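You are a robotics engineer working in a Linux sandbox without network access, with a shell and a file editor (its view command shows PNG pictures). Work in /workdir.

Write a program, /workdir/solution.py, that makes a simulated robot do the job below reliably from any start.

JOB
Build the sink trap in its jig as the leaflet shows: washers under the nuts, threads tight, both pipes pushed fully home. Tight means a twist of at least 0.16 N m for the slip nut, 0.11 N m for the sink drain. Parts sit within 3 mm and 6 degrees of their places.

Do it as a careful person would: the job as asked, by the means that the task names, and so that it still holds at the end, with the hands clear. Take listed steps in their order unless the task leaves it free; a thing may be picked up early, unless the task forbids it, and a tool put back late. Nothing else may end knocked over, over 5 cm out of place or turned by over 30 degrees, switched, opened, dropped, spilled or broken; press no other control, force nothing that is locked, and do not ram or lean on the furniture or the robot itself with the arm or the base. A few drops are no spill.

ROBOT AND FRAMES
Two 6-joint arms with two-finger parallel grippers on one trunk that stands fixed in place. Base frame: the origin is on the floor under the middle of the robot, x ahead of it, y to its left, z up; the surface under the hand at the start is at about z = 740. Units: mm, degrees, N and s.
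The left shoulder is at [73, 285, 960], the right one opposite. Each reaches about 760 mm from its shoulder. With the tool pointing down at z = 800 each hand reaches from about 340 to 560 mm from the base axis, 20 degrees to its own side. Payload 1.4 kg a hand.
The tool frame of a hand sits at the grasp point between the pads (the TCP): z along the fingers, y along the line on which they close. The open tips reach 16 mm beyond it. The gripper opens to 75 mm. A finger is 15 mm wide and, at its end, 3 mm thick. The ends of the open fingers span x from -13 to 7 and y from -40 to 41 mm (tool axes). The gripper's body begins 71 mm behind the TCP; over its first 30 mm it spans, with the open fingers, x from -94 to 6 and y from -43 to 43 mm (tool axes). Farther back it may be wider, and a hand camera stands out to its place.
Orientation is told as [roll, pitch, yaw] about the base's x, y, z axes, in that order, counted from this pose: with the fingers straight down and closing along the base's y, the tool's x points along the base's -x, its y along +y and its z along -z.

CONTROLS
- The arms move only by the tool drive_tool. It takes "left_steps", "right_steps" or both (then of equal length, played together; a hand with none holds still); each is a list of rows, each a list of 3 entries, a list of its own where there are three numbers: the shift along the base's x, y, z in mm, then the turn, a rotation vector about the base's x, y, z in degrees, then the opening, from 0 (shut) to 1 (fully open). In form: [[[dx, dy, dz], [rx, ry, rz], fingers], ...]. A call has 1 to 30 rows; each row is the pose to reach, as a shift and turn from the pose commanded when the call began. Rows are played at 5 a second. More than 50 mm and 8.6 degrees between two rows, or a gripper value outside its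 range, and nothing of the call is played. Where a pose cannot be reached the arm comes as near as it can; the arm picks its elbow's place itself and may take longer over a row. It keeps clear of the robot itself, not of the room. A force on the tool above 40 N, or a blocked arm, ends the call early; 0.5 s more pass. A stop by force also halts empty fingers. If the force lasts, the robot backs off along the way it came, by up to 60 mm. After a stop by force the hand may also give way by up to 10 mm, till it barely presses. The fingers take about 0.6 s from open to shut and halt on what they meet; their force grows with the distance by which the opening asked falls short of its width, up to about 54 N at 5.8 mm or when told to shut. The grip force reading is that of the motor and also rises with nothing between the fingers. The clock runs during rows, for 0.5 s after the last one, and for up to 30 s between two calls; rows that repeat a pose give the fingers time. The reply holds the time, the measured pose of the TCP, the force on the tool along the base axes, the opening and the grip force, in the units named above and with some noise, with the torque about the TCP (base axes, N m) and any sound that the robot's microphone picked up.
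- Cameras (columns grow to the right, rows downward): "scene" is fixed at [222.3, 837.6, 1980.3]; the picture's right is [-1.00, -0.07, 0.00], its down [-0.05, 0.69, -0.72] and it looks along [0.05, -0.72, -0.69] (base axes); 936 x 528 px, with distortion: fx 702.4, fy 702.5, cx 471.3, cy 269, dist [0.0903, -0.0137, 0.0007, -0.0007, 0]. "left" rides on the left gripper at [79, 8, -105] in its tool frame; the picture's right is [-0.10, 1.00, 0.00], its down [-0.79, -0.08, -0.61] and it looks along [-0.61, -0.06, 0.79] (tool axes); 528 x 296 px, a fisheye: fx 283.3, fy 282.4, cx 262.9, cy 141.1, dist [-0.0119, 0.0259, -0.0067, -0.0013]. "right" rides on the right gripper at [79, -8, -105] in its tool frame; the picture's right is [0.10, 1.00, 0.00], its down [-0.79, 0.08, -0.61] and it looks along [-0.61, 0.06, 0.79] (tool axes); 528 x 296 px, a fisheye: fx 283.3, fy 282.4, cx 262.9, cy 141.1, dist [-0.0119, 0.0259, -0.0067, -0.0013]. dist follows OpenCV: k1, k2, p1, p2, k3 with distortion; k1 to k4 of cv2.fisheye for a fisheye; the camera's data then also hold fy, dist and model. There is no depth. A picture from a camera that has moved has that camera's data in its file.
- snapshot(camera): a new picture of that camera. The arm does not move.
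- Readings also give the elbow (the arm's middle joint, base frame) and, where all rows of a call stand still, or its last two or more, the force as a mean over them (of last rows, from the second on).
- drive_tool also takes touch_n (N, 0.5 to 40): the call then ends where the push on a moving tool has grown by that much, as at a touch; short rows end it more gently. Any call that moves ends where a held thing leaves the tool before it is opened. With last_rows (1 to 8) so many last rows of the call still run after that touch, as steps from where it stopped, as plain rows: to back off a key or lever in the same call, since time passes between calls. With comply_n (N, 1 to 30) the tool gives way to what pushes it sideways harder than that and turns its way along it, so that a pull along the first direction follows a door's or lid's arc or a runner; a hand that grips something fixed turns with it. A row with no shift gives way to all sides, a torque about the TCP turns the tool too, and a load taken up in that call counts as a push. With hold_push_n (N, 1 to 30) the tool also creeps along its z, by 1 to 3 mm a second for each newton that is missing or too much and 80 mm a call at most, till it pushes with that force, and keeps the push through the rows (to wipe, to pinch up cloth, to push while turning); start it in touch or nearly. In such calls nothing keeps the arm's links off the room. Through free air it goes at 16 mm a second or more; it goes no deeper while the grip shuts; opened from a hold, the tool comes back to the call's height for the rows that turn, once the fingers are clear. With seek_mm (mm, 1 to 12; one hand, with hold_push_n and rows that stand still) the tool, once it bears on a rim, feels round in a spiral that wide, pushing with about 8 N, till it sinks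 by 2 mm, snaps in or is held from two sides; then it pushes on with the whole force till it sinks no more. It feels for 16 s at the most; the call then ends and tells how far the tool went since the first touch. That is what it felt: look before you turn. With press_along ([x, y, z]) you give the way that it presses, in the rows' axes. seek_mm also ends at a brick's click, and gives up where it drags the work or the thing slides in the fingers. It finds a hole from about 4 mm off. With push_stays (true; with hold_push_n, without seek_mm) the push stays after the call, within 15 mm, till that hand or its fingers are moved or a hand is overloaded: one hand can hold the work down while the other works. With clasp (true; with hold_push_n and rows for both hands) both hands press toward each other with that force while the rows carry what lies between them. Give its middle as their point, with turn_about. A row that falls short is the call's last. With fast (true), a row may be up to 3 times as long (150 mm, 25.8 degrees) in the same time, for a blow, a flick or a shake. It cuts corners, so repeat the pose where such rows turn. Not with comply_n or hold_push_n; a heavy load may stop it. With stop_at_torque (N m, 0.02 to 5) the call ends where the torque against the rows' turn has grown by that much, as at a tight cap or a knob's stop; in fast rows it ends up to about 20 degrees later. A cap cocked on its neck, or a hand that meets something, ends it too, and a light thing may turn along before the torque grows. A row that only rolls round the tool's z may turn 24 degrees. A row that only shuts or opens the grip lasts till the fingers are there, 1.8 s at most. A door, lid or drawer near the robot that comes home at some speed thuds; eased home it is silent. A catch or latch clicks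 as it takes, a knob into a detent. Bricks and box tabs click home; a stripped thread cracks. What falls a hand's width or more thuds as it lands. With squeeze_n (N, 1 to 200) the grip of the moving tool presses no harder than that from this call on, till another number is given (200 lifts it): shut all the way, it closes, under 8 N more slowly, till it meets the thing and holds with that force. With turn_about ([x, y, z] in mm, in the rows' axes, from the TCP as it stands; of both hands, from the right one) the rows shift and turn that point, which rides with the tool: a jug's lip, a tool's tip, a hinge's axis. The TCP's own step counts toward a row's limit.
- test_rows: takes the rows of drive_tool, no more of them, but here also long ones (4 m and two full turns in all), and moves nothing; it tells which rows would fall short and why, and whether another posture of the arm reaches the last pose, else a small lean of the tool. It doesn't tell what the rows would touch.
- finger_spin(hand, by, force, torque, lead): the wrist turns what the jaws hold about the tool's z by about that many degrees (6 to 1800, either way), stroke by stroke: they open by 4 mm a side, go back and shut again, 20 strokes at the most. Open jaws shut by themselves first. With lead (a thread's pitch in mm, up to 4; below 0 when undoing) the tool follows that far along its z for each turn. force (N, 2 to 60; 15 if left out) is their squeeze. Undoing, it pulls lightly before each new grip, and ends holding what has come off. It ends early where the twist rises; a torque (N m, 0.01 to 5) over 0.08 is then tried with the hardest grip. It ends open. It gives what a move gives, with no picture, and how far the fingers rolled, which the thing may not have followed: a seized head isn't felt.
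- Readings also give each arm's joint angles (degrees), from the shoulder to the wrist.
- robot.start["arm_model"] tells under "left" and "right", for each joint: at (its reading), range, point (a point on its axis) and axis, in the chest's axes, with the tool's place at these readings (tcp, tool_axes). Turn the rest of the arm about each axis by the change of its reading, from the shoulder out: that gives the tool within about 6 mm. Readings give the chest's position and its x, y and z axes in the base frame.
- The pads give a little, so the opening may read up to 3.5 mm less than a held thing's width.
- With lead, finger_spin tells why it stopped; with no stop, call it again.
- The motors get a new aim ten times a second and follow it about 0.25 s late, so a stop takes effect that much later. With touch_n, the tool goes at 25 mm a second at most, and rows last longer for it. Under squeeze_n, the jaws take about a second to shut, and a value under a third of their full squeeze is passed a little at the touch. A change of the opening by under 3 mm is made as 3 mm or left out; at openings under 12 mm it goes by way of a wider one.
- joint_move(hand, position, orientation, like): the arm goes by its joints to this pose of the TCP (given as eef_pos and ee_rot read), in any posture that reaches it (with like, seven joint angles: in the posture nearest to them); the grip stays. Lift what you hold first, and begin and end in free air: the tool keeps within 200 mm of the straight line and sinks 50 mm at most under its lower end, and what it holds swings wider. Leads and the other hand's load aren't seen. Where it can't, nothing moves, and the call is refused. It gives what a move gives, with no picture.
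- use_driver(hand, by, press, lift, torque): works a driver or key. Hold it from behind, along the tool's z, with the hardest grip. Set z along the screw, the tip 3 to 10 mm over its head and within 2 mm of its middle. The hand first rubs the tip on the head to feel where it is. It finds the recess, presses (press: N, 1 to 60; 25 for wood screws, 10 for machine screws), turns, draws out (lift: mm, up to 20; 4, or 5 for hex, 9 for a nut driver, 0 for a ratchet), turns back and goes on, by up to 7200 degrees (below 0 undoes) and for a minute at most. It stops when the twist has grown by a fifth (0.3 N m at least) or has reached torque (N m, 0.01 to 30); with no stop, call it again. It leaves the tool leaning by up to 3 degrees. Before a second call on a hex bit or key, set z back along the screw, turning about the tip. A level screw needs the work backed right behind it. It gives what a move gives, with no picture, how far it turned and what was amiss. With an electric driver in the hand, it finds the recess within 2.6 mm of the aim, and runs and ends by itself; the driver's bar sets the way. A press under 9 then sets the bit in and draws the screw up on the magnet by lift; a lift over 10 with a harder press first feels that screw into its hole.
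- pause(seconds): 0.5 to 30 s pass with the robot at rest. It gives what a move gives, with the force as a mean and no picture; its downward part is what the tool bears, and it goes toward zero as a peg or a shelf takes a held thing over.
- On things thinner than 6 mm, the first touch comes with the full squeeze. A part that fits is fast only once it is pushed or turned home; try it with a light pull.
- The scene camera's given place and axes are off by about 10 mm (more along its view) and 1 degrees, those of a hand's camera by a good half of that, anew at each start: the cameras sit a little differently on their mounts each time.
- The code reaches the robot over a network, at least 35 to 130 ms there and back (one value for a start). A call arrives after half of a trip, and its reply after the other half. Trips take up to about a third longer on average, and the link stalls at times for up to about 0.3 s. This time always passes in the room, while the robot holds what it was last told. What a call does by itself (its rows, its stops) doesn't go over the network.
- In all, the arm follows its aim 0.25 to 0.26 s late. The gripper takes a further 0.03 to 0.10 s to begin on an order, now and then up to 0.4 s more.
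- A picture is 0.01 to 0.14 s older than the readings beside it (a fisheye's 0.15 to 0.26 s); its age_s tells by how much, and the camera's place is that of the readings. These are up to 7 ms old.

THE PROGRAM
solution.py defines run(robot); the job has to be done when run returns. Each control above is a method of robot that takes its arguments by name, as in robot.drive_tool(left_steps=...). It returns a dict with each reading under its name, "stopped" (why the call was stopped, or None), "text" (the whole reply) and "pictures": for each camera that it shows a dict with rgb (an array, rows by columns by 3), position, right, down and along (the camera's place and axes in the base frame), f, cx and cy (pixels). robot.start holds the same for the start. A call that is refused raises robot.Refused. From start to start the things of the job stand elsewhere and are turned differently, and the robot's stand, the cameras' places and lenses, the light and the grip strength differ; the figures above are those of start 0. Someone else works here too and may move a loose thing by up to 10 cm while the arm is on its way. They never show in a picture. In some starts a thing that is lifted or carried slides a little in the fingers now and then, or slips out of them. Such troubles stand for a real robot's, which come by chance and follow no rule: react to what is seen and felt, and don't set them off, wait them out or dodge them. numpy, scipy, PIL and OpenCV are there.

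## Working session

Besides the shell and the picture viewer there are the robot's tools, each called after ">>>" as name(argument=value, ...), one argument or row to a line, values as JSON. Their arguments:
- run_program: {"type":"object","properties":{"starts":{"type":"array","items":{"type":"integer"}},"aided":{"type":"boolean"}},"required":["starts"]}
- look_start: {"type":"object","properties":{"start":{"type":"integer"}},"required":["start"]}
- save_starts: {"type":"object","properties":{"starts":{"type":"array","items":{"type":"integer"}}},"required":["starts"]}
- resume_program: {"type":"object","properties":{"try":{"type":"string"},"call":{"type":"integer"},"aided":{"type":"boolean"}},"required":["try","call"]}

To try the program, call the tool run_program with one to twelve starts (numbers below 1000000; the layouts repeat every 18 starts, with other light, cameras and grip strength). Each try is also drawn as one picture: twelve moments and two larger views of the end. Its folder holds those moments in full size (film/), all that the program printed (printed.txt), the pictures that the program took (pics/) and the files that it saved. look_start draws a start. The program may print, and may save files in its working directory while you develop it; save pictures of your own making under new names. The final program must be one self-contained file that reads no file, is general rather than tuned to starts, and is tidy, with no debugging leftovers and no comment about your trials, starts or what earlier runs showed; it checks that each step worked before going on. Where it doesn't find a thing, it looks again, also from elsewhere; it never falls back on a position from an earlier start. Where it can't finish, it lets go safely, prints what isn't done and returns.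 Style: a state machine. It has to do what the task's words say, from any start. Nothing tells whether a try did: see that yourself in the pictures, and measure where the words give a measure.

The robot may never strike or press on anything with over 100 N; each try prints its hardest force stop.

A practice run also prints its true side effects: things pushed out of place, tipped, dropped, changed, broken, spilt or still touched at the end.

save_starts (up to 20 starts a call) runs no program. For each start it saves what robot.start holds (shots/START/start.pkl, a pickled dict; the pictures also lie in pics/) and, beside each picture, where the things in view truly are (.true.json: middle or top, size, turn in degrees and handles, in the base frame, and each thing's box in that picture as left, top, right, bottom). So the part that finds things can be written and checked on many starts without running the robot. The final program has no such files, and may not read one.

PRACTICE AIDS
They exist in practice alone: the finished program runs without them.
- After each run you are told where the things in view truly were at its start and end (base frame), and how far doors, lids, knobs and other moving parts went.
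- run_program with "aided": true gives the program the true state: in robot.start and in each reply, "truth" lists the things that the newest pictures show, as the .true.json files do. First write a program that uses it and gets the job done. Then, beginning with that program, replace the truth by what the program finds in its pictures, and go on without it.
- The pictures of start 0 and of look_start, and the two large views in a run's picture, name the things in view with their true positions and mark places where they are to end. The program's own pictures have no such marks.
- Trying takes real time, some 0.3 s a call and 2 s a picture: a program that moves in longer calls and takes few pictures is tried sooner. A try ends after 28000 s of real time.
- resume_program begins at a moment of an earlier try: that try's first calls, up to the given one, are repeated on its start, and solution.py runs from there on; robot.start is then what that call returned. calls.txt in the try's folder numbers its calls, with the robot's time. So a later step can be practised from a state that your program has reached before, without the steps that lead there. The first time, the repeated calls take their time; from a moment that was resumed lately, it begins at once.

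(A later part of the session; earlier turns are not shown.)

```bash
cd /workdir/src; cat k_parts.py; sed -n 1,250p m_bench.py
```

```text
# ---------------------------------------------------------------- the parts, how they can be held and where they go

CORNER, TIP, HEEL, PAD = (4.0, 0, 12.5), (1.5, 0, 10.5), (-2.5, 0, 11.0), (-1.0, 0, 6.0)  # points of the finger pads, in the tool's frame
FINGERTIP = (1.5, 0, 15.0)
SINK_MOUTH, WALL_MOUTH = np.array([-40.0, 0, 130.0]), np.array([40.0, 0, 110.0])  # in the bend's frame
SOCKET_DEPTH = 28.0
FLANGE_PLAY = 1.6  # by which the flange's hole is wider in radius than the pipe
ROLL = 4.5  # degrees by which the bend can roll in the jig, either way
CRADLED, DROPPED_IN, SCREWED_ON, PUSHED_IN, SLID_ON = range(5)


class Part(Thing):
    """A part of the trap. It is gripped across its round stretches: (frame with z along the axis, width, pad point, cost)."""

    def __init__(self, name, shape, colour, weight, tilts, stretches, is_round=True, squeeze=200.0, passable=True):
        self.weight, self.squeeze, self.passable = weight, squeeze, passable
        self.fitted = self.fast = self.done = False
        self.last_seen, self.seal, self.twists = None, None, []
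        super().__init__(name, shape, colour, tilts, is_round)
        self.leeway = 1.6 if passable else 0.8
        self.spins = rot_z(np.arange(0.0, 360.0, 10.0 if is_round else 360.0))
        leans = np.arange(-180.0, 180.0, 7.5 if is_round else 15.0)
        turns = outward(*[a.ravel() for a in np.meshgrid([0.0] if is_round else np.arange(0.0, 360.0, 15.0), leans)])
        grips = np.vstack([frame @ turns @ shift(-np.array(pad)) for frame, width, pad, cost in stretches])
        widths, costs = np.repeat([(width, cost) for frame, width, pad, cost in stretches], len(turns), 0).T
        free = np.zeros(len(grips), bool)
        for width, side in itertools.product(set(widths), (-1, 1)):
            balls = moved_balls(grips[widths == width], hand_balls(side, width + 4))
            free[widths == width] = ((shape.distance(balls[..., :3]) - balls[..., 3]).min(1) > 0.8) & (free[widths == width] | (side < 0))
        self.grips, self.widths, self.grip_costs = grips[free], widths[free], costs[free]

    def goes(self, how, base, place, way=(0, 0, -1), entry=10.0, mouth=(0, 0, 0), sight=12.0, turned=IDENTITY,
             play=(0.2, 0.2, 0.8, 0.4, 0.4, 0.5), pivot=0.0):
        """It belongs at `place` in the frame of `base`, and goes in for `entry` mm along `way`, in its own frame.

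        mouth is its point that is steered, and the camera has to see `sight` mm beyond that. The hand that fits it must
        also be able to hold it `turned`.
        Once fitted it may still shift, and turn about a pivot at this height, by about `play`.
        """
        self.base, self.place, self.way, self.entry, self.run = base, place, np.array(way, float), entry, entry + 14.0
        self.how, self.mouth, self.turned, self.play, self.pivot = how, np.array(mouth, float), turned, np.array(play), pivot * UP
        self.in_sight = self.mouth + sight * self.way
        return self

    @property
    def pose(self):
        """A fitted part goes along with its base."""
        return self.base.pose @ self.local if self.fitted else self.local

    @pose.setter
    def pose(self, T):
        self.local = inv(self.base.pose) @ T if self.fitted else T

    def mark(self, fitted, pose):
        self.fitted = fitted
        self.pose = pose

    def lose(self, point):
        self.mark(False, None)
        self.done = False
        self.last_seen = np.array([point[0], point[1], TABLE_Z + 20])

    def make_fast(self):
        """It has been pushed or screwed home, so all but its spin is known."""
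        self.local, self.fast, self.play = spun(self.place, self.local), True, self.play * [0.3, 0.3, 0.3, 0.3, 0.3, 1]

    def deviation(self):
        """The nudge, about its pivot, by which it differs from its place."""
        return as_nudge(shift(-self.pivot) @ inv(likeness(self, self.place, self.local)) @ self.local @ shift(self.pivot))

    def rein_in(self):
        """What sits in the jig or is fast cannot stray far, so draw its supposed pose back toward its place."""
        if self.fast or (self.done and self.how == CRADLED):
            limits = np.array([0.4, 0.4, 0.6, 0.7, 0.7, 180] if self.fast else [0.8, 0.8, 0.8, 2.0, ROLL + 0.7, 1.0])
            self.local = likeness(self, self.place, self.local) @ about(self.pivot, nudge(np.clip(self.deviation(), -limits, limits)))

    def misfit(self):
        """How far it is from its place: along its way in, across that, and in degrees."""
        miss, turns = np.split(self.deviation(), 2)
        return miss @ self.way, norm(np.cross(miss, self.way)), norm(turns)

    def sits_right(self):
        """Whether a part that has only been set down is in its place. Chrome shows its height better than its tilt."""
        along, across, angle = self.misfit()
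        if self.colour == CHROME:
            return abs(along) < 3.0 and across < 5.5 and (along > -1.5 or angle < 5.5)
        return abs(along) < 2.7 and across < 2.7 and angle < (7.0 if self.how == CRADLED else 5.5)

    def could_be_there(self):
        """Whether a part that has been put into the trap can have come to rest as it is supposed to."""
        along, across, angle = self.misfit()
        if self.how in (CRADLED, SLID_ON):
            return across < 3.5 or self.how == CRADLED
        return along < 3.5 and (across < 8 and angle < 35 if self.how == DROPPED_IN else across < 3.5 and angle < 12)

    def goal(self):
        """Its pose in the finished trap."""
        return (self.base.goal() if isinstance(self.base, Part) and not self.base.fitted else self.base.pose) @ self.place


def likeness(part, pose, like):
    """A part's pose; a round part's is spun to be like another."""
    return spun(pose, like) if part.is_round else pose


def make_parts(jig):
    """The parts in the leaflet's order."""
    def at(z, x=0.0):
        return shift(x, 0, z)

    bend = Part('trap bend', BEND, WHITE, 0.8, (87, -87), is_round=False,
                stretches=[(at(117, -40), 43, PAD, 0), (at(97, 40), 43, PAD, 0), (at(80, -40), 35, PAD, 0), (at(66, 40), 35, PAD, 5)])
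    bend.goes(CRADLED, jig, at(11.7), entry=60, mouth=(0, 0, 75), sight=60, play=(0.5, 0.5, 0.3, 1.0, 1.8, 0.6), pivot=57.5)
    washers = [Part('slip washer', WASHER, BLUE, 0.0, (0,), [(at(7.5), 38, CORNER, 0)], squeeze=5.0, passable=False)
               .goes(DROPPED_IN, bend, shift(mouth - 3 * UP), entry=3) for mouth in (SINK_MOUTH, WALL_MOUTH)]
    nuts = [Part('slip nut', NUT, WHITE, 0.1, (0, 180, 90), [(at(11), 51, TIP, 0)])
            .goes(SCREWED_ON, bend, shift(mouth - 11 * UP), entry=17, turned=rot_z(-50)) for mouth in (SINK_MOUTH, WALL_MOUTH)]
    tailpiece = Part('tailpiece', TAILPIECE, CHROME, 0.6, (90, 79, 0), [(at(z), 32, PAD, 0) for z in (12, 30, 55, 72)] + [(at(35), 32, TIP, 40)])
    tailpiece.goes(PUSHED_IN, bend, shift(SINK_MOUTH - SOCKET_DEPTH * UP), entry=SOCKET_DEPTH + 9, turned=at(40) @ rot_y(-10),
                   play=(0.2, 0.2, 0.5, 0.7, 0.7, 0.5), pivot=20)
    arm = Part('wall arm', WALL_ARM, WHITE, 0.5, (-90, 90), is_round=False,
               stretches=[(at(47), 32, TIP, 0)] + [(at(75, x) @ rot_y(90), 32, PAD, 0.1 * x) for x in (45, 85, 125)])
    arm.goes(PUSHED_IN, bend, shift(WALL_MOUTH - SOCKET_DEPTH * UP), entry=SOCKET_DEPTH + 9, turned=at(40) @ rot_y(10),
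             play=(0.2, 0.2, 0.5, 0.7, 0.7, 1.5), pivot=20)
    flange = Part('wall flange', FLANGE, CHROME, 0.3, (0, 180), [(at(6.3), 58, CORNER, 10), (at(3.5), 58, PAD, 0)])
    flange.goes(SLID_ON, arm, at(75, 128) @ rot_y(-90), way=(0, 0, 1), entry=43, mouth=(0, 0, 16), play=(0.4, 0.4, 1.2, 1.5, 1.5, 0.5))
    by_wall = [(shift(0, side * r, z), 2 * (16 - r), pad, 6 * (pad is TIP)) for side in (-1, 1) for r, z, pad in ((11.8, 11.3, TIP), (12.5, 9.3, CORNER))]
    gasket = Part('gasket', GASKET, RED, 0.0, (0, 180), by_wall, squeeze=5.0, passable=False)
    gasket.goes(DROPPED_IN, tailpiece, at(85 - 7.3), entry=7.3)
    drain = Part('sink drain', DRAIN, CHROME, 0.6, (0, 180, 76),
                 [(at(38), 58, PAD, 0), (at(38), 58, CORNER, 15), (at(38), 58, HEEL, 40), (at(14), 40, PAD, 20)])
    drain.goes(SCREWED_ON, tailpiece, at(74), entry=13.5, turned=rot_z(-50))
    strainer = Part('strainer', STRAINER, CHROME, 0.2, (0, 35, 69), [(at(27), 12.6, TIP, 0)], passable=False)
    strainer.goes(DROPPED_IN, drain, at(39 - 12), entry=12)
    nuts[0].seal, nuts[1].seal, drain.seal = *washers, gasket
    return [bend, *washers, *nuts, tailpiece, arm, flange, gasket, drain, strainer]


# ---------------------------------------------------------------- the bench: what stands where, and getting about

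BALL_POINTS = np.vstack([np.eye(3), -np.eye(3)])
PARKED = HOME + [-30.0, 0, 0, 0, 0, 0]
CLUTTER = Thing('whatever may lie on the table', Shape([Box((-2000, -2000, -700), (2000, 2000, 65))], (0, 0, 0), 3000), pose=shift(0, 0, TABLE_Z))


class Bench:
    def __init__(self, robot):
        self.arms = []
        self.arms += [Arm(robot, 'left', self.arms), Arm(robot, 'right', self.arms)]
        self.chance = np.random.default_rng(0)
        self.jig = Thing('jig', JIG, BROWN, is_round=False)
        self.leaflet = Thing('leaflet', LEAFLET)
        self.board = Thing('peg board', BOARD, WOOD, is_round=False)
        self.pegs = Thing('pegs', PEGS)
        self.parts = make_parts(self.jig)
        self.bare_spots = np.zeros((0, 3))
        self.sightings, self.pictures, self.shunned = [], [], []

    def things(self, *without):
        """All that stands on the table at a known place."""
        without += tuple(arm.held for arm in self.arms)
        return [thing for thing in [self.jig, self.leaflet, self.board, self.pegs] + self.parts
                if thing.pose is not None and thing not in without]

    def part(self, shape):
        return next(part for part in self.parts if part.shape is shape)

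    def holder(self, part):
        return next((arm for arm in self.arms if arm.held is part), None)

    def loose_parts(self):
        return [part for part in self.parts if part in self.things() and not part.fitted]

    def due(self):
        """The first part of the leaflet that is not done."""
        return next((part for part in self.parts if not part.done), None)

    def is_on_site(self, part):
        """Whether a loose part lies where the trap is to stand, or right beside that."""
        site = apply(self.jig.pose, plane_grid(np.arange(-78, 79, 6.0), np.arange(-32, 53, 6.0), 25).reshape(-1, 3))
        return part.distance(site).min() < 30

    def neighbours(self, part):
        """The other loose parts near a part or near the jig, the nearest first."""
        apart = {other: min(norm(other.middle - part.middle) - part.shape.radius, norm(other.middle - self.jig.middle) - 80)
                 for other in self.loose_parts() if other is not part}
        return sorted((other for other in apart if apart[other] < other.shape.radius + 70), key=apart.get)

    def obstacles(self, arm, *without, as_parked=False):
        """What an arm has to keep clear of; as_parked takes the other arm to be out of the way if its hand is empty."""
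        other = arm.other
        if as_parked and other.held is None:
            return self.things(*without) + [TRUNK] + self.parked_arm(other)
        return self.things(*without) + [TRUNK] + ball_things(arm_balls(other, other.joints(), tool_balls(other)))

    @functools.lru_cache(maxsize=None)
    def parked_arm(self, arm):
        return ball_things(arm_balls(arm, PARKED, hand_balls(arm.side, FULL_OPENING)))

    @functools.lru_cache(maxsize=None)
    def meeting_places(self, arm, count=30000):
        """Poses of the tool, between the two arms, in which it could hold out a part, with their costs."""
        tools = shift(self.chance.uniform([280, -200, 860], [540, 200, 1100], (count, 3)))
        tools[:, :3, :3] = Rotation.from_quat(self.chance.normal(size=(count, 4))).as_matrix()
        costs = posture_cost(arm.links.joints(tools), 10)
        usable = np.flatnonzero(costs < 28)[:2500]
        return tools[usable], costs[usable] + 10 * (self.peril(tools[usable, :3, 3]) - 1)

    def free_spots(self, part, aside, count=8):
        """Places on the bare table, spread out and near the robot, where a part could be put down."""
        spots, others = self.bare_spots, self.things(part)
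        room = np.min([other.distance(spots + 8 * UP) - (70 if other is self.jig else 35) for other in others + [TRUNK]], 0)
        ranges = np.array([np.linalg.norm((spots - arm.links.base)[:, :2], axis=1) for arm in self.arms])
        costs = np.where(room > part.shape.radius, np.abs(ranges - 420).min(0) + (0.2 if aside else 1) * ranges.max(0), np.inf)
        chosen = []
        while len(chosen) < count and np.isfinite(costs).any():
            chosen.append(spots[np.argmin(costs)])
            costs[np.linalg.norm(spots - chosen[-1], axis=1) < 75] = np.inf
        return chosen

    def peril(self, points):
        """How bad it would be to drop something at these points: the higher, and the nearer the table's edge, the worse."""
        x, y, height = np.moveaxis(apply(inv(self.jig.pose), points), -1, 0)
        return np.abs(height) / 150 * (1 + np.maximum(220 - np.minimum(TABLE_END - np.abs(x), TABLE_FRONT + y), 0) / 60)

    def righting(self):
        """By how many degrees the trap has to be tipped, along and across the jig, to stand upright.

        The wall arm is then a trifle high, since the flange hangs low on it.
        """
        bend = self.parts[0]
        return np.degrees((bend.goal() @ rot_y(-0.25) - bend.pose)[:3, 2] @ self.jig.pose[:3, :2])

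    def room(self, arm, q, as_parked=False):
        return gaps(arm_balls(arm, q, tool_balls(arm)), self.obstacles(arm, as_parked=as_parked) + [CLUTTER])

    def distaste(self, arm, Q):
        """A cost for postures like those in which this arm has just had trouble."""
        return sum(50 * np.exp(-np.linalg.norm(Q - q, axis=-1) / 20) for hand, q in self.shunned if hand is arm)

    # -- moving

    def go(self, arm, q):
        """Take an arm through free air to true joint angles."""
        def peril(Q):
            return self.peril(apply(arm.links.tool(Q) @ arm.hold, [arm.held.shape.middle])[..., 0, :])

        arm.drift = np.zeros(6)
        for clutter, room, slope in (([CLUTTER], 30, 0.2), ([CLUTTER], ROOMY, 0.12), ([], ROOMY, 0.1), ([], 18, 0.04), ([], 15, 0.0)):
            path = find_path(arm, arm.joints(), q, tool_balls(arm), self.obstacles(arm) + clutter, room, slope, self.chance,
                             arm.held and peril)
            if path is not None:
                break
        else:
            raise Trouble('there is no free way for the %s arm' % arm.name)
        note('path', arm, path, room, slope)
        for via in path:
            self.get_in_step(arm)
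            before = arm.q
            if arm.follow(arm.eased(arm.q, arm.readings_for(via)), rest=int(via is path[-1])):
                raise Trouble('the %s arm was stopped on its way' % arm.name)
        arm.learn_lag(np.abs(arm.q - before) > 3)
        self.get_in_step(arm)

    def get_in_step(self, arm):
        if not arm.in_step and gaps(arm_balls(arm, arm.joints(), tool_balls(arm)), self.obstacles(arm)) > 12:
            arm.jump(arm.q)

    def park(self, arm):
        if arm.held is None and travel(arm.joints(), PARKED) > 60:
            self.go(arm, PARKED)

    # -- looking

    def look(self, arm):
        picture = arm.look()
        self.label(picture)
        return picture

    def screens(self, arm, *without):
        """What may hide things from an arm's camera."""
        other, camera = arm.other, (arm.tool() @ arm.seat)[:3, 3]
        hand = moved_balls(other.tool(), hand_balls(other.side, other.opening)) + [0, 0, 0, 3.0]
        things = self.things(self.leaflet, self.pegs, *without) + [ball_thing(hand)]
        return [thing for thing in things if norm(thing.middle - camera) < thing.shape.radius + 260]

    def label(self, picture):
        """Class a picture's pixels by colour, leaving out the white of the leaflet, the jig's labels and the robot."""
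        picture.hues = colours(picture)
        picture.kind = picture.hues.copy()
        into, other = inv(picture.pose), picture.arm.other
        for thing, faces in ((self.jig, JIG_LABELS), (self.leaflet, [LEAFLET_FACE])):
            for face in faces if thing.pose is not None else ():
                picture.paint(picture.kind, apply(into @ thing.pose, face), UNKNOWN)
        balls = moved_balls(into, arm_balls(other, other.true_joints(picture.other_q), hand_balls(other.side, FULL_OPENING)))
        for ball in balls[balls[:, 2] > 2 * balls[:, 3]]:
            radius = 1.15 * picture.focal[0] * ball[3] / norm(ball[:3])
            cv2.circle(picture.kind, np.round(picture.project(ball[:3])).astype(int), int(radius) + 2, UNKNOWN, -1)

    def recalibrate(self):
        self.jig.pose = calibrate(self.arms, self.sightings, self.jig.pose)
        for picture in self.pictures:
            picture.place()

    def best_view(self, arm, Q, costs, target):
        """The cheapest of the viewpoints that has room and a free line of sight, with its cost."""
        for batch in np.array_split(np.argsort(costs), len(costs) // 40 + 1):
            for i in batch[self.room(arm, Q[batch], True) > ROOMY + 8] if len(batch) else ():
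                eye = (arm.links.tool(Q[i]) @ arm.seat)[:3, 3]
                sight = np.linspace(target + 35 * unit(eye - target), eye, 40)
                if all(thing.distance(sight).min() > 9 for thing in self.things() if norm(thing.middle - target) > 30):
                    return costs[i], arm, Q[i]
        return np.inf, arm, None

    def aim_at(self, target, seen=(), near=170.0, square_to=(0, 0, 0)):
        """Bring a camera close to a point, away from the camera places `seen`. Returns its arm, or None."""
        options = []
        for arm in self.arms:
            Q, ranges = viewpoints(arm, target, near, near + 280, 8, self.chance)
            sides = unit((arm.links.tool(Q) @ arm.seat)[:, :3, 3] - target)
            costs = ranges + 0.1 * travel(arm.q, Q) + 150 * np.maximum(0.6 - sides[:, 2], 0) + 300 * np.abs(sides @ square_to)
            for eye in seen:
                costs += 500 * np.maximum(0.55 - np.linalg.norm(sides - unit(eye - target), axis=1), 0)
            options.append(self.best_view(arm, Q, costs, target) if arm.held is None else (np.inf, arm, None))
        _, arm, q = min(options, key=lambda option: option[0])
        if q is None:
            return None
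        self.park(arm.other)
        self.go(arm, q)
        return arm

    def look_at(self, target, times, known=(), near=170.0):
        """Take close pictures of a point, from other sides than the known ones, till there are so many."""
        taken = []
        for _ in range(times - len(known)):
            arm = self.aim_at(target, [picture.pose[:3, 3] for picture in [*known, *taken]], near)
            if arm:
                taken.append(self.look(arm))
        return taken

    def sweep(self, look, offset=0.0):
        """Swing each arm over the table, high up. Returns the pictures taken on the way."""
        pictures = []
        for arm in self.arms:
            self.park(arm.other)
            for k, azimuth in enumerate(np.arange(-40 if arm.side < 0 else -100, 61, 20) + offset):
                q = np.array([azimuth, -16, 112, 62, 90, 0.0] if k % 2 else [azimuth, 0, 103, 84, 90, 0.0])
                if self.room(arm, q) > ROOMY + 5:
                    self.go(arm, q)
                    pictures.append(look(arm))
        return pictures

    # -- the jig and the arms' calibration

    def find_jig(self):
        for arm in self.arms:
            if seat_camera(arm, [p for p in self.pictures if p.arm is arm]) < 0.7:
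                raise Trouble('the %s camera does not show its own fingers' % arm.name)
        for picture in self.pictures:
            picture.place()
        found = [(*search_jig(picture), picture) for picture in self.pictures]
        support, sighting, picture = max(found, key=lambda one: one[0])
        if support < 0.62:
            raise Trouble('the jig was not found')
        self.jig.pose = picture.pose @ sighting.T
        self.sightings = [sighting for support, sighting, picture in found
                          if support > 0.62 and norm((picture.pose @ sighting.T - self.jig.pose)[:3, 3]) < 90]
        self.recalibrate()
        for picture in self.pictures:
            self.label(picture)
        self.leaflet.pose = find_leaflet(self.calibrated_pictures(), self.jig.pose)

    def calibrated_pictures(self):
        return [p for p in self.pictures if any(sighting.arm is p.arm for sighting in self.sightings)]

    def study_jig(self, arm, count=7):
        """Look at the jig in postures that differ as much as they can, to learn how the arm stands."""
        self.park(arm.other)
        target = self.jig.middle
        Q, ranges = viewpoints(arm, target, 230, 640, 14, self.chance, 8000)
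        for _ in range(count if len(Q) else 0):
            used = [sighting.q for sighting in self.sightings if sighting.arm is arm] + [arm.q]
            q = self.best_view(arm, Q, 0.25 * ranges - cdist(Q * [1.5, 1.5, 1.5, 1, 1, 1], np.multiply(used, [1.5, 1.5, 1.5, 1, 1, 1])).min(1), target)[2]
            if q is None:
                break
            self.go(arm, q)
```

```bash
cd /workdir/src; sed -n '251,$p' m_bench.py; cat n_route.py
```

```text
            picture = self.look(arm)
            self.pictures.append(picture)
            T = inv(picture.pose) @ self.jig.pose
            outline = Outline(picture, JIG, T, spacing=5)
            guesses = [(U, ((8, 6, 4), (3, 2))) for U in slid(outline, T, 40 if len(used) < 4 else 15, 2)] if outline.count > 30 else []
            support, sighting = sight_jig(picture, guesses)
            if support < 0.62:
                support, sighting = search_jig(picture)
            if support > 0.62:
                self.sightings.append(sighting)
                self.jig.pose = calibrate(self.arms, self.sightings, self.jig.pose)

    # -- the parts

    def find_board(self, pictures):
        """Find the peg board, whose pegs face the same way as the jig's labels."""
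        self.identify([self.board], pictures)
        if self.board.pose is not None:
            self.pegs.pose = self.board.pose @ rot_z(0 if self.board.pose[:3, 0] @ self.jig.pose[:3, 0] > 0 else 180)

    def note_bare_table(self, pictures):
        view = TopView(pictures, TABLE, self.jig.pose, 0, 150)
        bare = cv2.erode((view.map > 0).astype(np.uint8), np.ones((31, 31), np.uint8), borderValue=0) > 0
        self.bare_spots = view.points[::7, ::7][bare[::7, ::7]]

    def level_for(self, thing, point):
        """The height over the table at which a thing would rest at this point: on a peg, the board or the jig's plate."""
        bases = [(self.pegs, 22.0)] * thing.is_soft + [(self.board, 14.0), (self.jig, 10.1)]
        for base, height in bases:
            if base in self.things(thing) and base.distance(np.array([[point[0], point[1], TABLE_Z + height - 3]]))[0] < 0:
                return height
        return 0.0

    def top_view(self, pictures, colour):
        view = TopView(pictures, colour, self.jig.pose, 20 if colour in (BLUE, RED) else 15, 330)
        for thing in self.things(self.jig, self.board, self.pegs):
            view.erase(thing, 8)
        return view

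    def judge(self, thing, guess, pictures, reach=20.0, least=0.25, thorough=True):
        """Fit a loose thing from a guess. Its score suffers if it would hover, or sink into something."""
        others = self.things(self.leaflet, thing)
        score, pose = locate(thing, guess, pictures, [other for other in others if other is not self.pegs], reach, least,
                             self.chance if thorough else None)
        skin = apply(pose, thing.shape.surface(3.0))
        gap = gaps(np.hstack([skin, 0 * skin[:, :1]]), others)
        return score - 0.015 * max(abs(gap) - 5, 0), pose

    def grounded(self, thing, pose):
        """A fitted pose set right in tilt and height, as far as the thing evidently lies flat on something."""
        middle, up = apply(pose, thing.shape.middle), pose[2, :3]
        for peg in apply(self.pegs.pose, PEG_TOPS) if thing.is_soft and self.pegs.pose is not None else ():
            if norm((peg - middle)[:2]) < 16:
                return shift(peg)
        for tilt in thing.tilts:
            normal = rot_x(tilt)[2, :3]
            if thing.is_round:
                normal = apply(rot_z(heading(up) - heading(normal)), normal)
            if angle_between(up, normal) < 6:
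                pose = about(middle, swing(pose[:3, :3] @ normal, UP)) @ pose
                break
        skin = apply(pose, thing.shape.surface(1.5))
        lowest = skin[skin[:, 2] < skin[:, 2].min() + 0.7].mean(0)
        drop = skin[:, 2].min() - TABLE_Z - self.level_for(thing, lowest)
        return shift(0, 0, -drop * (abs(drop) < 10)) @ pose

    def polish(self, thing, score, pose, pictures):
        """Try to better a weak fit by starting again from poses near it."""
        for k in range(30):
            if score > 0.75:
                break
            jolt = nudge(self.chance.normal(size=6) * [4, 4, 3, 12, 12, 15] * self.chance.uniform(0.3, 1.3) * (k > 0))
            guess = about(apply(pose, thing.shape.middle), jolt) @ pose
            score, pose = max((score, pose), self.judge(thing, guess, pictures, 12.0, thorough=k % 8 == 0), key=lambda fitted: fitted[0])
        return score, pose

    def identify(self, wanted, pictures, least=0.45):
        """Set the poses of those wanted things that the pictures show; large ones have to score `least`."""
        views, found = {colour: self.top_view(pictures, colour) for colour in {thing.colour for thing in wanted}}, []
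        for kind in {thing.shape: thing for thing in wanted}.values():
            for tilt in kind.tilts:
                for guess in views[kind.colour].places_for(kind, tilt, 2 if kind.shape.radius > 60 else 3 + len(wanted)):
                    guess = shift(0, 0, self.level_for(kind, apply(guess, kind.shape.middle))) @ guess
                    score, pose = self.judge(kind, guess, pictures, thorough=False)
                    found.append((score - 0.04 * (tilt != kind.tilts[0]), pose, kind.shape))

        def is_vacant(pose, shape):
            return all(np.mean(part.distance(apply(pose, shape.surface(8.0))) < 6) < 0.25 for part in self.parts if part in self.things())

        tried = []
        for score, pose, shape in sorted(found, key=lambda one: -one[0]):
            thing = next((thing for thing in wanted if thing.shape is shape and thing.pose is None), None)
            if thing and score > 0.25 and tried.count(shape) < 4 and is_vacant(pose, shape):
                tried.append(shape)
                if shape.radius < 60:
                    score, pose = self.polish(thing, score, pose, pictures)
                if score > (0.52 if shape.radius < 60 else least):
                    thing.pose = self.grounded(thing, pose)

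    def look_closer(self, pictures, times):
        """Take close pictures of whatever the pictures show that is not accounted for. Returns them."""
        view, taken = self.top_view(pictures, NEUTRAL), []
        disc = stencil(plane_grid(*[np.arange(-17, 18)] * 2, 0).reshape(-1, 3)[:, :2] * 0.9, view.CELL, 12)
        spots = [T[:3, 3] + 18 * UP for score, T in view.best_places(lambda yaw: disc, [0], 12, 42) if score > 0.22]
        for spot in sorted(spots, key=lambda spot: -spot[1]):
            near = [p for p in taken if norm(p.pose[:3, 3] - spot) < 260 and p.shows(p.pixels(spot + 25 * BALL_POINTS)).all()]
            taken += self.look_at(spot, times, near)
        return self.without_trap(taken)

    def without_trap(self, pictures):
        """Blank out the white and chrome of what has been built so far."""
        skins = [apply(part.pose, part.shape.surface(8.0)) for part in self.parts if part.fitted]
        for picture in pictures if skins else ():
            covered, points = np.zeros_like(picture.kind), apply(inv(picture.pose), np.vstack(skins))
            for point in points[points[:, 2] > 30]:
                cv2.circle(covered, np.round(picture.project(point)).astype(int), int(9 * picture.focal[0] / norm(point)) + 2, 1, -1)
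            picture.kind[(covered > 0) & (picture.kind == NEUTRAL)] = UNKNOWN
        return pictures

    def forget_moved(self, pictures):
        """Forget the places of loose things that the pictures show to have gone."""
        for thing in self.things(self.jig, self.leaflet, self.pegs, *[part for part in self.parts if part.fitted]):
            view = TopView(pictures, thing.colour, self.jig.pose, thing.middle[2] - TABLE_Z, 330)
            near = np.linalg.norm(view.points - thing.middle, axis=-1) < thing.shape.radius
            under = view.map[near][thing.distance(view.points[near]) < (0 if thing is self.board else 4)]
            note('log', 'still there', thing.name, np.mean(under > -0.3))
            if thing is self.board and np.mean(under > -0.3) < 0.7:
                self.board.pose = self.pegs.pose = None
            elif thing is not self.board and np.mean(under > -0.3) < 0.15:
                thing.lose(thing.middle)

    def take_stock(self, pictures):
        """Find all the things whose places are not known, beginning with these pictures."""
        self.forget_moved(self.without_trap(pictures))
        if self.board.pose is None:
            self.find_board(pictures)
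        self.identify([part for part in self.missing() if part.shape.radius > 60 or part.is_soft], pictures, 0.62)
        pictures = pictures + self.look_closer(pictures, 2)
        self.identify(self.missing(), pictures)
        self.note_bare_table(pictures)

    def missing(self):
        return [part for part in self.parts if part.pose is None]


# ---------------------------------------------------------------- how a part gets from where it is to where it goes

BACK_OFF, LIFT = 45.0, 30.0


class Move(collections.namedtuple('Move', 'kind arm tool grip width opening from_above way', defaults=(None,) * 6)):
    def is_strained(self):
        """Whether it is a pick with the arm all but stretched out."""
        return self.kind == 'pick' and self.arm.links.joints(self.tool)[2] < STRETCHED

    def backed(self, tool, distance=BACK_OFF):
        """The pose of the empty hand on its way to or from the part."""
        return shift(np.multiply.outer(distance, UP)) @ tool if self.from_above else drawn_back(tool, distance)


def posture_cost(q, least=5.0):
    """How awkward joint angles are; infinite within `least` degrees of a limit."""
    margin = joint_margin(q)
    cost = (2 * np.maximum(15 - margin, 0) + 0.6 * np.maximum(80 - q[..., 2], 0) + 1.2 * np.maximum(62 - q[..., 2], 0)
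            + 4 * np.maximum(44 - q[..., 2], 0) + 0.2 * np.abs(q[..., 4] - 90) + 0.04 * np.abs(q[..., 5]))
    return np.where(margin > least, cost, np.inf)


def drawn_back(tool, distance=BACK_OFF):
    return tool @ shift(np.multiply.outer(distance, -UP))


class Route:
    """Plans the picks, hand-overs and rests on the table that bring one part home, or out of the way.

    slack is by how many mm and degrees it may fall short of the usual clearances; at its utmost, picks may be strained.
    """
    PICK, PASS, PUT, DOUBT = 30.0, 110.0, 70.0, 12.0
    SLACKS = (0.0, 2.5, 4.4, 4.5)

    def __init__(self, bench, part, aside=False, ignoring=(), supposing=(), slack=0.0):
        self.bench, self.part, self.aside, self.slack = bench, part, aside, slack
        self.things = bench.things(part, *ignoring) + [TRUNK, *supposing]
        self.grips, self.widths, self.costs = part.grips, part.widths, part.grip_costs
        self.holder = bench.holder(part)
        if self.holder:
            self.grips = np.concatenate([self.grips, [inv(self.holder.hold)]])
            self.widths, self.costs = np.append(self.widths, self.holder.width), np.append(self.costs, 0.0)
        self.rests = self.resting_places() + [part.pose]
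        self.goal = part.goal()
        self.homing = {arm: self.homing_costs(arm) for arm in bench.arms}

    def plan(self):
        start = (self.holder, len(self.grips) - 1) if self.holder else (None, -1)
        return cheapest_route(start, self.moves, lambda state: state == 'home' or (self.aside and state[0] is None and state[1] >= 0), 900)

    def resting_places(self):
        part, places = self.part, []
        for spot in self.bench.free_spots(part, self.aside):
            for tilt in part.tilts[:1] if part.is_round else part.tilts:
                yaws = range(0, 360, 45) if tilt % 180 else [0]
                places += [shift(spot) @ rot_z(yaw) @ part.resting(tilt) for yaw in yaws]
        return places

    def is_held(self, arm, g):
        """Whether this is the grip that the arm has now, which is judged more mildly."""
        return self.holder is arm and g == len(self.grips) - 1

    # -- what is in reach

    def reach_costs(self, arm, pose, away, g=slice(None), turned=IDENTITY):
        """Costs, by grip and spin, of holding the part at a pose, moving it by `away` and drawing the hand back."""
        tools = pose @ self.part.spins @ self.grips[g][..., None, :, :]
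        least = 2.0 if self.is_held(arm, g) else 5.0 - self.slack
        cost = posture_cost(arm.links.joints(tools), least)
        usable = np.isfinite(cost)
        further = [shift(away) @ tools[usable], drawn_back(tools[usable])]
        if turned is not IDENTITY:
            further.append(pose @ turned @ inv(pose) @ tools[usable])
        cost[usable] = (cost[usable] + sum(posture_cost(arm.links.joints(T), least) for T in further)) / (1 + len(further))
        return tools, cost

    def homing_cost(self, arm, g=slice(None)):
        """As reach_costs, for the part's place; grips are dearer the less the camera sees of the joint."""
        part = self.part
        tools, cost = self.reach_costs(arm, self.goal, -part.run * self.goal[:3, :3] @ part.way, g, part.turned)
        seen = apply(inv(self.grips[g] @ arm.seat), [part.in_sight])[..., 0, :]
        off = np.degrees(np.arctan2(np.abs(seen[..., :2]), seen[..., 2:]))
        unseen = 3 * np.maximum(off - [30, 20], 0) + 25 * np.maximum(off - [45, 28.5], 0)
        aslant = np.degrees(np.arccos(np.clip(np.abs(self.grips[g][..., :3, 2] @ part.way), 0, 1)))
        return tools, cost + (unseen.sum(-1) + 0.4 * np.maximum(aslant - 25, 0) + self.costs[g])[..., None]

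    def homing_costs(self, arm):
        costs = self.homing_cost(arm)[1].min(1)
        if self.holder is arm:
            costs[-1] = self.homing_cost(arm, len(costs) - 1)[1].min()
        return costs + (np.inf if self.aside else 0.0)

    def estimate(self, arm):
        """For each grip, a guess of the cost still to come."""
        best = min(costs.min() for costs in self.homing.values())
        return np.full(len(self.grips), self.PUT) if self.aside else np.minimum(self.homing[arm], best + self.PASS + 25)

    # -- what has room

    def room_for(self, move, pose, away, least):
        """Test a grip on the part at a pose. Returns a cost and the move with the best way to come or go, or None."""
        arm, tool, width = move.arm, move.tool, move.width
        things = self.things + self.bench.parked_arm(arm.other)
        carried = arm.links.joints(shift(np.outer([0, 0.3, 0.6, 1], away)) @ tool)
        if gaps(arm_balls(arm, carried, hand_balls(arm.side, width + 3)), things).min() < least:
            return None
        resting, lifted = gaps(arm_balls(arm, carried[[0, -1]], load_balls(self.part, inv(tool) @ pose)), things)
        if lifted < (min(1.0, resting + 5) - self.slack if move.kind == 'pick' else 1.0):
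            return None
        things, options = things + [Thing('itself', self.part.shape, pose=pose)], []
        for from_above in (False, True)[:2 if move.kind == 'pick' else 1]:
            empty = arm.links.joints(move._replace(from_above=from_above).backed(tool, np.linspace(0, BACK_OFF, 7)))
            for play in (22, 14, 8) if joint_margin(empty).min() > 1 else ():
                opening = min(width + play, FULL_OPENING)
                balls = arm_balls(arm, empty, hand_balls(arm.side, opening))
                gap = gaps(balls, things)
                bulk = gaps(balls[:, balls[0, :, 3] > 7], things).min() if gap.min() > least and gap[-1] > 8 else -np.inf
                if bulk > 4 - 2 * self.slack:
                    cost = 4 * max(5 - gap.min(), 0) + 3 * max(12 - bulk, 0) + 0.5 * (22 - play) + 15 * from_above
                    options.append((cost, move._replace(opening=opening, from_above=from_above)))
            if any(cost < 25 for cost, _ in options):
                break
        return min(options, key=lambda option: option[0], default=None)

    def test(self, kind, arm, g, pose):
        away = LIFT * UP if kind != 'place' else -self.part.run * pose[:3, :3] @ self.part.way
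        tools, costs = self.homing_cost(arm, g) if kind == 'place' else self.reach_costs(arm, pose, away, g)
        least_cost, costs = costs.min(), costs + self.bench.distaste(arm, arm.links.joints(tools))
        results, least = [], -2.5 if self.is_held(arm, g) else 0.7 - self.slack
        for s in np.argsort(costs)[:18:1 if self.part.is_round and kind == 'pick' else 3]:
            move = Move(kind, arm, tools[s], inv(pose) @ tools[s] if kind == 'pick' else self.grips[g], self.widths[g])
            allowed = np.isfinite(costs[s]) and (self.slack == self.SLACKS[-1] or not move.is_strained())
            room = self.room_for(move, pose, away, least) if allowed else None
            if room:
                results.append((costs[s] - least_cost + room[0] - self.DOUBT, room[1]))
                if room[0] < 15 or len(results) > 3:
                    break
        return min(results, key=lambda result: result[0], default=None)

    def test_pass(self, giver, g, h):
        """Find where the giver, with grip g, can hold out the part for the other hand to take with grip h."""
        taker, options = giver.other, []
        openings = [min(self.widths[k] + 20, FULL_OPENING) for k in (g, h)]
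        for spin in self.part.spins[::3]:
            across = inv(self.grips[g]) @ spin @ self.grips[h]
            backs = np.linspace(0, BACK_OFF, 4)
            apart = min(ball_gap(moved_balls(drawn_back(across, backs), hand_balls(taker.side, openings[1])), hand_balls(giver.side, self.widths[g])),
                        ball_gap(moved_balls(drawn_back(IDENTITY, backs), hand_balls(giver.side, openings[0])),
                                 moved_balls(across, hand_balls(taker.side, self.widths[h]))))
            if apart > 5:
                tools, costs = self.bench.meeting_places(giver)
                costs = costs + posture_cost(taker.links.joints(tools @ across), 8) + 3 * max(14 - apart, 0)
                options += [(costs[i], tools[i], across, spin) for i in np.argsort(costs)[:10] if np.isfinite(costs[i])]
        for cost, tool, across, spin in sorted(options, key=lambda option: option[0])[:14]:
            giving, taking = giver.links.joints(drawn_back(tool, backs)), taker.links.joints(drawn_back(tool @ across, backs))
            if min(joint_margin(giving).min(), joint_margin(taking).min()) < 5:
                continue
            load = load_balls(self.part, inv(self.grips[g]))
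            first, second = arm_balls(giver, giving, hand_balls(giver.side, 75)), arm_balls(taker, taking, hand_balls(taker.side, 75))
            bulky = first[0, :, 3] > 20
            if (min(gaps(balls, self.things).min() for balls in (first, second, moved_balls(tool, load))) > 30
                    and min(ball_gap(first[:, bulky], second[0]), ball_gap(second[:, bulky], first[0])) > 20):
                return cost - 25 - self.DOUBT, Move('pass', taker, tool, spin @ self.grips[h], self.widths[h], openings[1])
        return None

    def moves(self, state):
        arm, k = state
        if arm is None:
            for arm in self.bench.arms:
                costs, rest = self.reach_costs(arm, self.rests[k], LIFT * UP)[1].min(1) + self.costs, self.estimate(arm)
                for g in np.flatnonzero(np.isfinite(costs[:len(self.part.grips)])):
                    yield self.PICK + costs[g] + self.DOUBT, rest[g], (arm, g), functools.partial(self.test, 'pick', arm, g, self.rests[k])
            return
        if np.isfinite(self.homing[arm][k]):
            yield self.homing[arm][k] + self.DOUBT, 0.0, 'home', functools.partial(self.test, 'place', arm, k, self.goal)
        if (self.part.passable or self.slack > 4) and not self.aside:
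            rest = self.estimate(arm.other)[:len(self.part.grips)]
            for h in np.argsort(rest + self.bench.chance.uniform(0, 30, len(rest)))[:150]:
                if np.isinf(self.homing[arm.other][h]) or self.can_place(arm.other, h):
                    yield self.PASS + 25 + self.costs[h] + self.DOUBT, rest[h], (arm.other, h), functools.partial(self.test_pass, arm, k, h)
        rest = 0.0 if self.aside else self.PICK + min(self.estimate(arm).min(), self.estimate(arm.other).min()) + 25
        costs = self.reach_costs(arm, np.array(self.rests[:-1])[:, None], LIFT * UP, k)[1].min(1) if len(self.rests) > 1 else []
        for r in np.flatnonzero(np.isfinite(costs)):
            yield self.PUT + costs[r] + self.DOUBT, rest, (None, r), functools.partial(self.test, 'put', arm, k, self.rests[r])

    @functools.lru_cache(maxsize=None)
    def can_place(self, arm, g):
        return self.test('place', arm, g, self.goal) is not None


def find_route(bench, part, aside=False, ignoring=()):
    routes = (Route(bench, part, aside, ignoring, slack=slack).plan() for slack in Route.SLACKS)
    return next(filter(None, routes), None)


def drag_ways(bench, part, length=70.0):
    """The clear ways over the table that bring a part nearer to a free spot, with how much nearer."""
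    ways, spots = apply(rot_z(np.arange(0.0, 360.0, 15.0)), [(length, 0, 0)])[:, 0], bench.free_spots(part, True)
    if not spots:
        return []
    gains = cdist([part.middle], spots).min() - cdist(part.middle + ways, spots).min(1)
    swept = shift(np.multiply.outer(np.linspace(0, 1, 8), ways) + 4 * UP) @ part.pose
    room = gaps_to_each(load_balls(part, swept), bench.things(part))[1:]
    clear = np.all(room > np.minimum(room[:, :1] - 0.5, 8), (0, 1))
    return [(way, gain) for way, gain in zip(ways[clear], gains[clear]) if gain > 0.3 * length]


def find_drag(bench, part, count=60000):
    """A move that sets the shut fingertips into a flat ring which cannot well be picked up, and draws it away; or None."""
    height = 2 * part.shape.middle[2]
    if part.shape not in (NUT, FLANGE, WASHER, GASKET) or abs(part.pose[2, 2]) < 0.95 or part.middle[2] > TABLE_Z + height:
        return None
    ways, chance, options = drag_ways(bench, part), bench.chance, []
    for arm in bench.arms:
        things, balls = bench.obstacles(arm, part, as_parked=True), hand_balls(arm.side, 0.0)
        tilts, tips = chance.uniform(0, 62, count), chance.uniform([-6, -6, -8], [6, 6, -4.5], (count, 3))
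        turns = outward(heading(part.middle - arm.links.base) + chance.uniform(-60, 60, count), tilts, chance.uniform(-120, 120, count))
        tools = shift(part.middle + height / 2 * UP + tips) @ turns @ shift(-np.array(FINGERTIP))
        Q = arm.links.joints(tools)
        costs = posture_cost(Q) + 0.5 * tilts + bench.distaste(arm, Q)
        usable = np.flatnonzero(np.isfinite(costs))[:6000]
        tools, costs = tools[usable], costs[usable]
        free = gaps(moved_balls(shift(np.outer((0, 5, 10, 20), UP))[:, None] @ tools, balls), [Thing('itself', part.shape, pose=part.pose)]).min(0)
        room = gaps(moved_balls(tools, balls), things)
        costs += np.where((free > 1.5) & (room > 1.5), 5 * np.maximum(4 - free, 0) + 4 * np.maximum(8 - room, 0), np.inf)
        for k in np.argsort(costs)[:min(25, np.isfinite(costs).sum())]:
            for way, gain in ways:
                steps = np.vstack([np.outer((0, 0.3, 0.6, 1), way), np.outer((0.3, 0.6, 1), BACK_OFF * UP), [way + LIFT * UP]])
                Q = arm.links.joints(shift(steps) @ tools[k])
                if joint_margin(Q).min() > 3 and gaps(arm_balls(arm, Q, balls), things).min() > 1.0:
                    options.append((costs[k] - gain, Move('drag', arm, tools[k], inv(part.pose) @ tools[k], 0.0, 0.0, True, way)))
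    return min(options, key=lambda option: option[0], default=(None, None))[1]


def will_be_barred(bench, part):
    """Whether the trap, as it will stand when the part's turn comes, would keep both hands from it."""
    earlier = bench.parts[:bench.parts.index(part)]
    trap = [Thing(other.name, other.shape, pose=shift(beside) @ other.goal()) for other in earlier
            for beside in np.outer((-8, 8), bench.jig.pose[:3, 0] + bench.jig.pose[:3, 1])]
    return bool(earlier) and not Route(bench, part, True, earlier, trap).plan()
```

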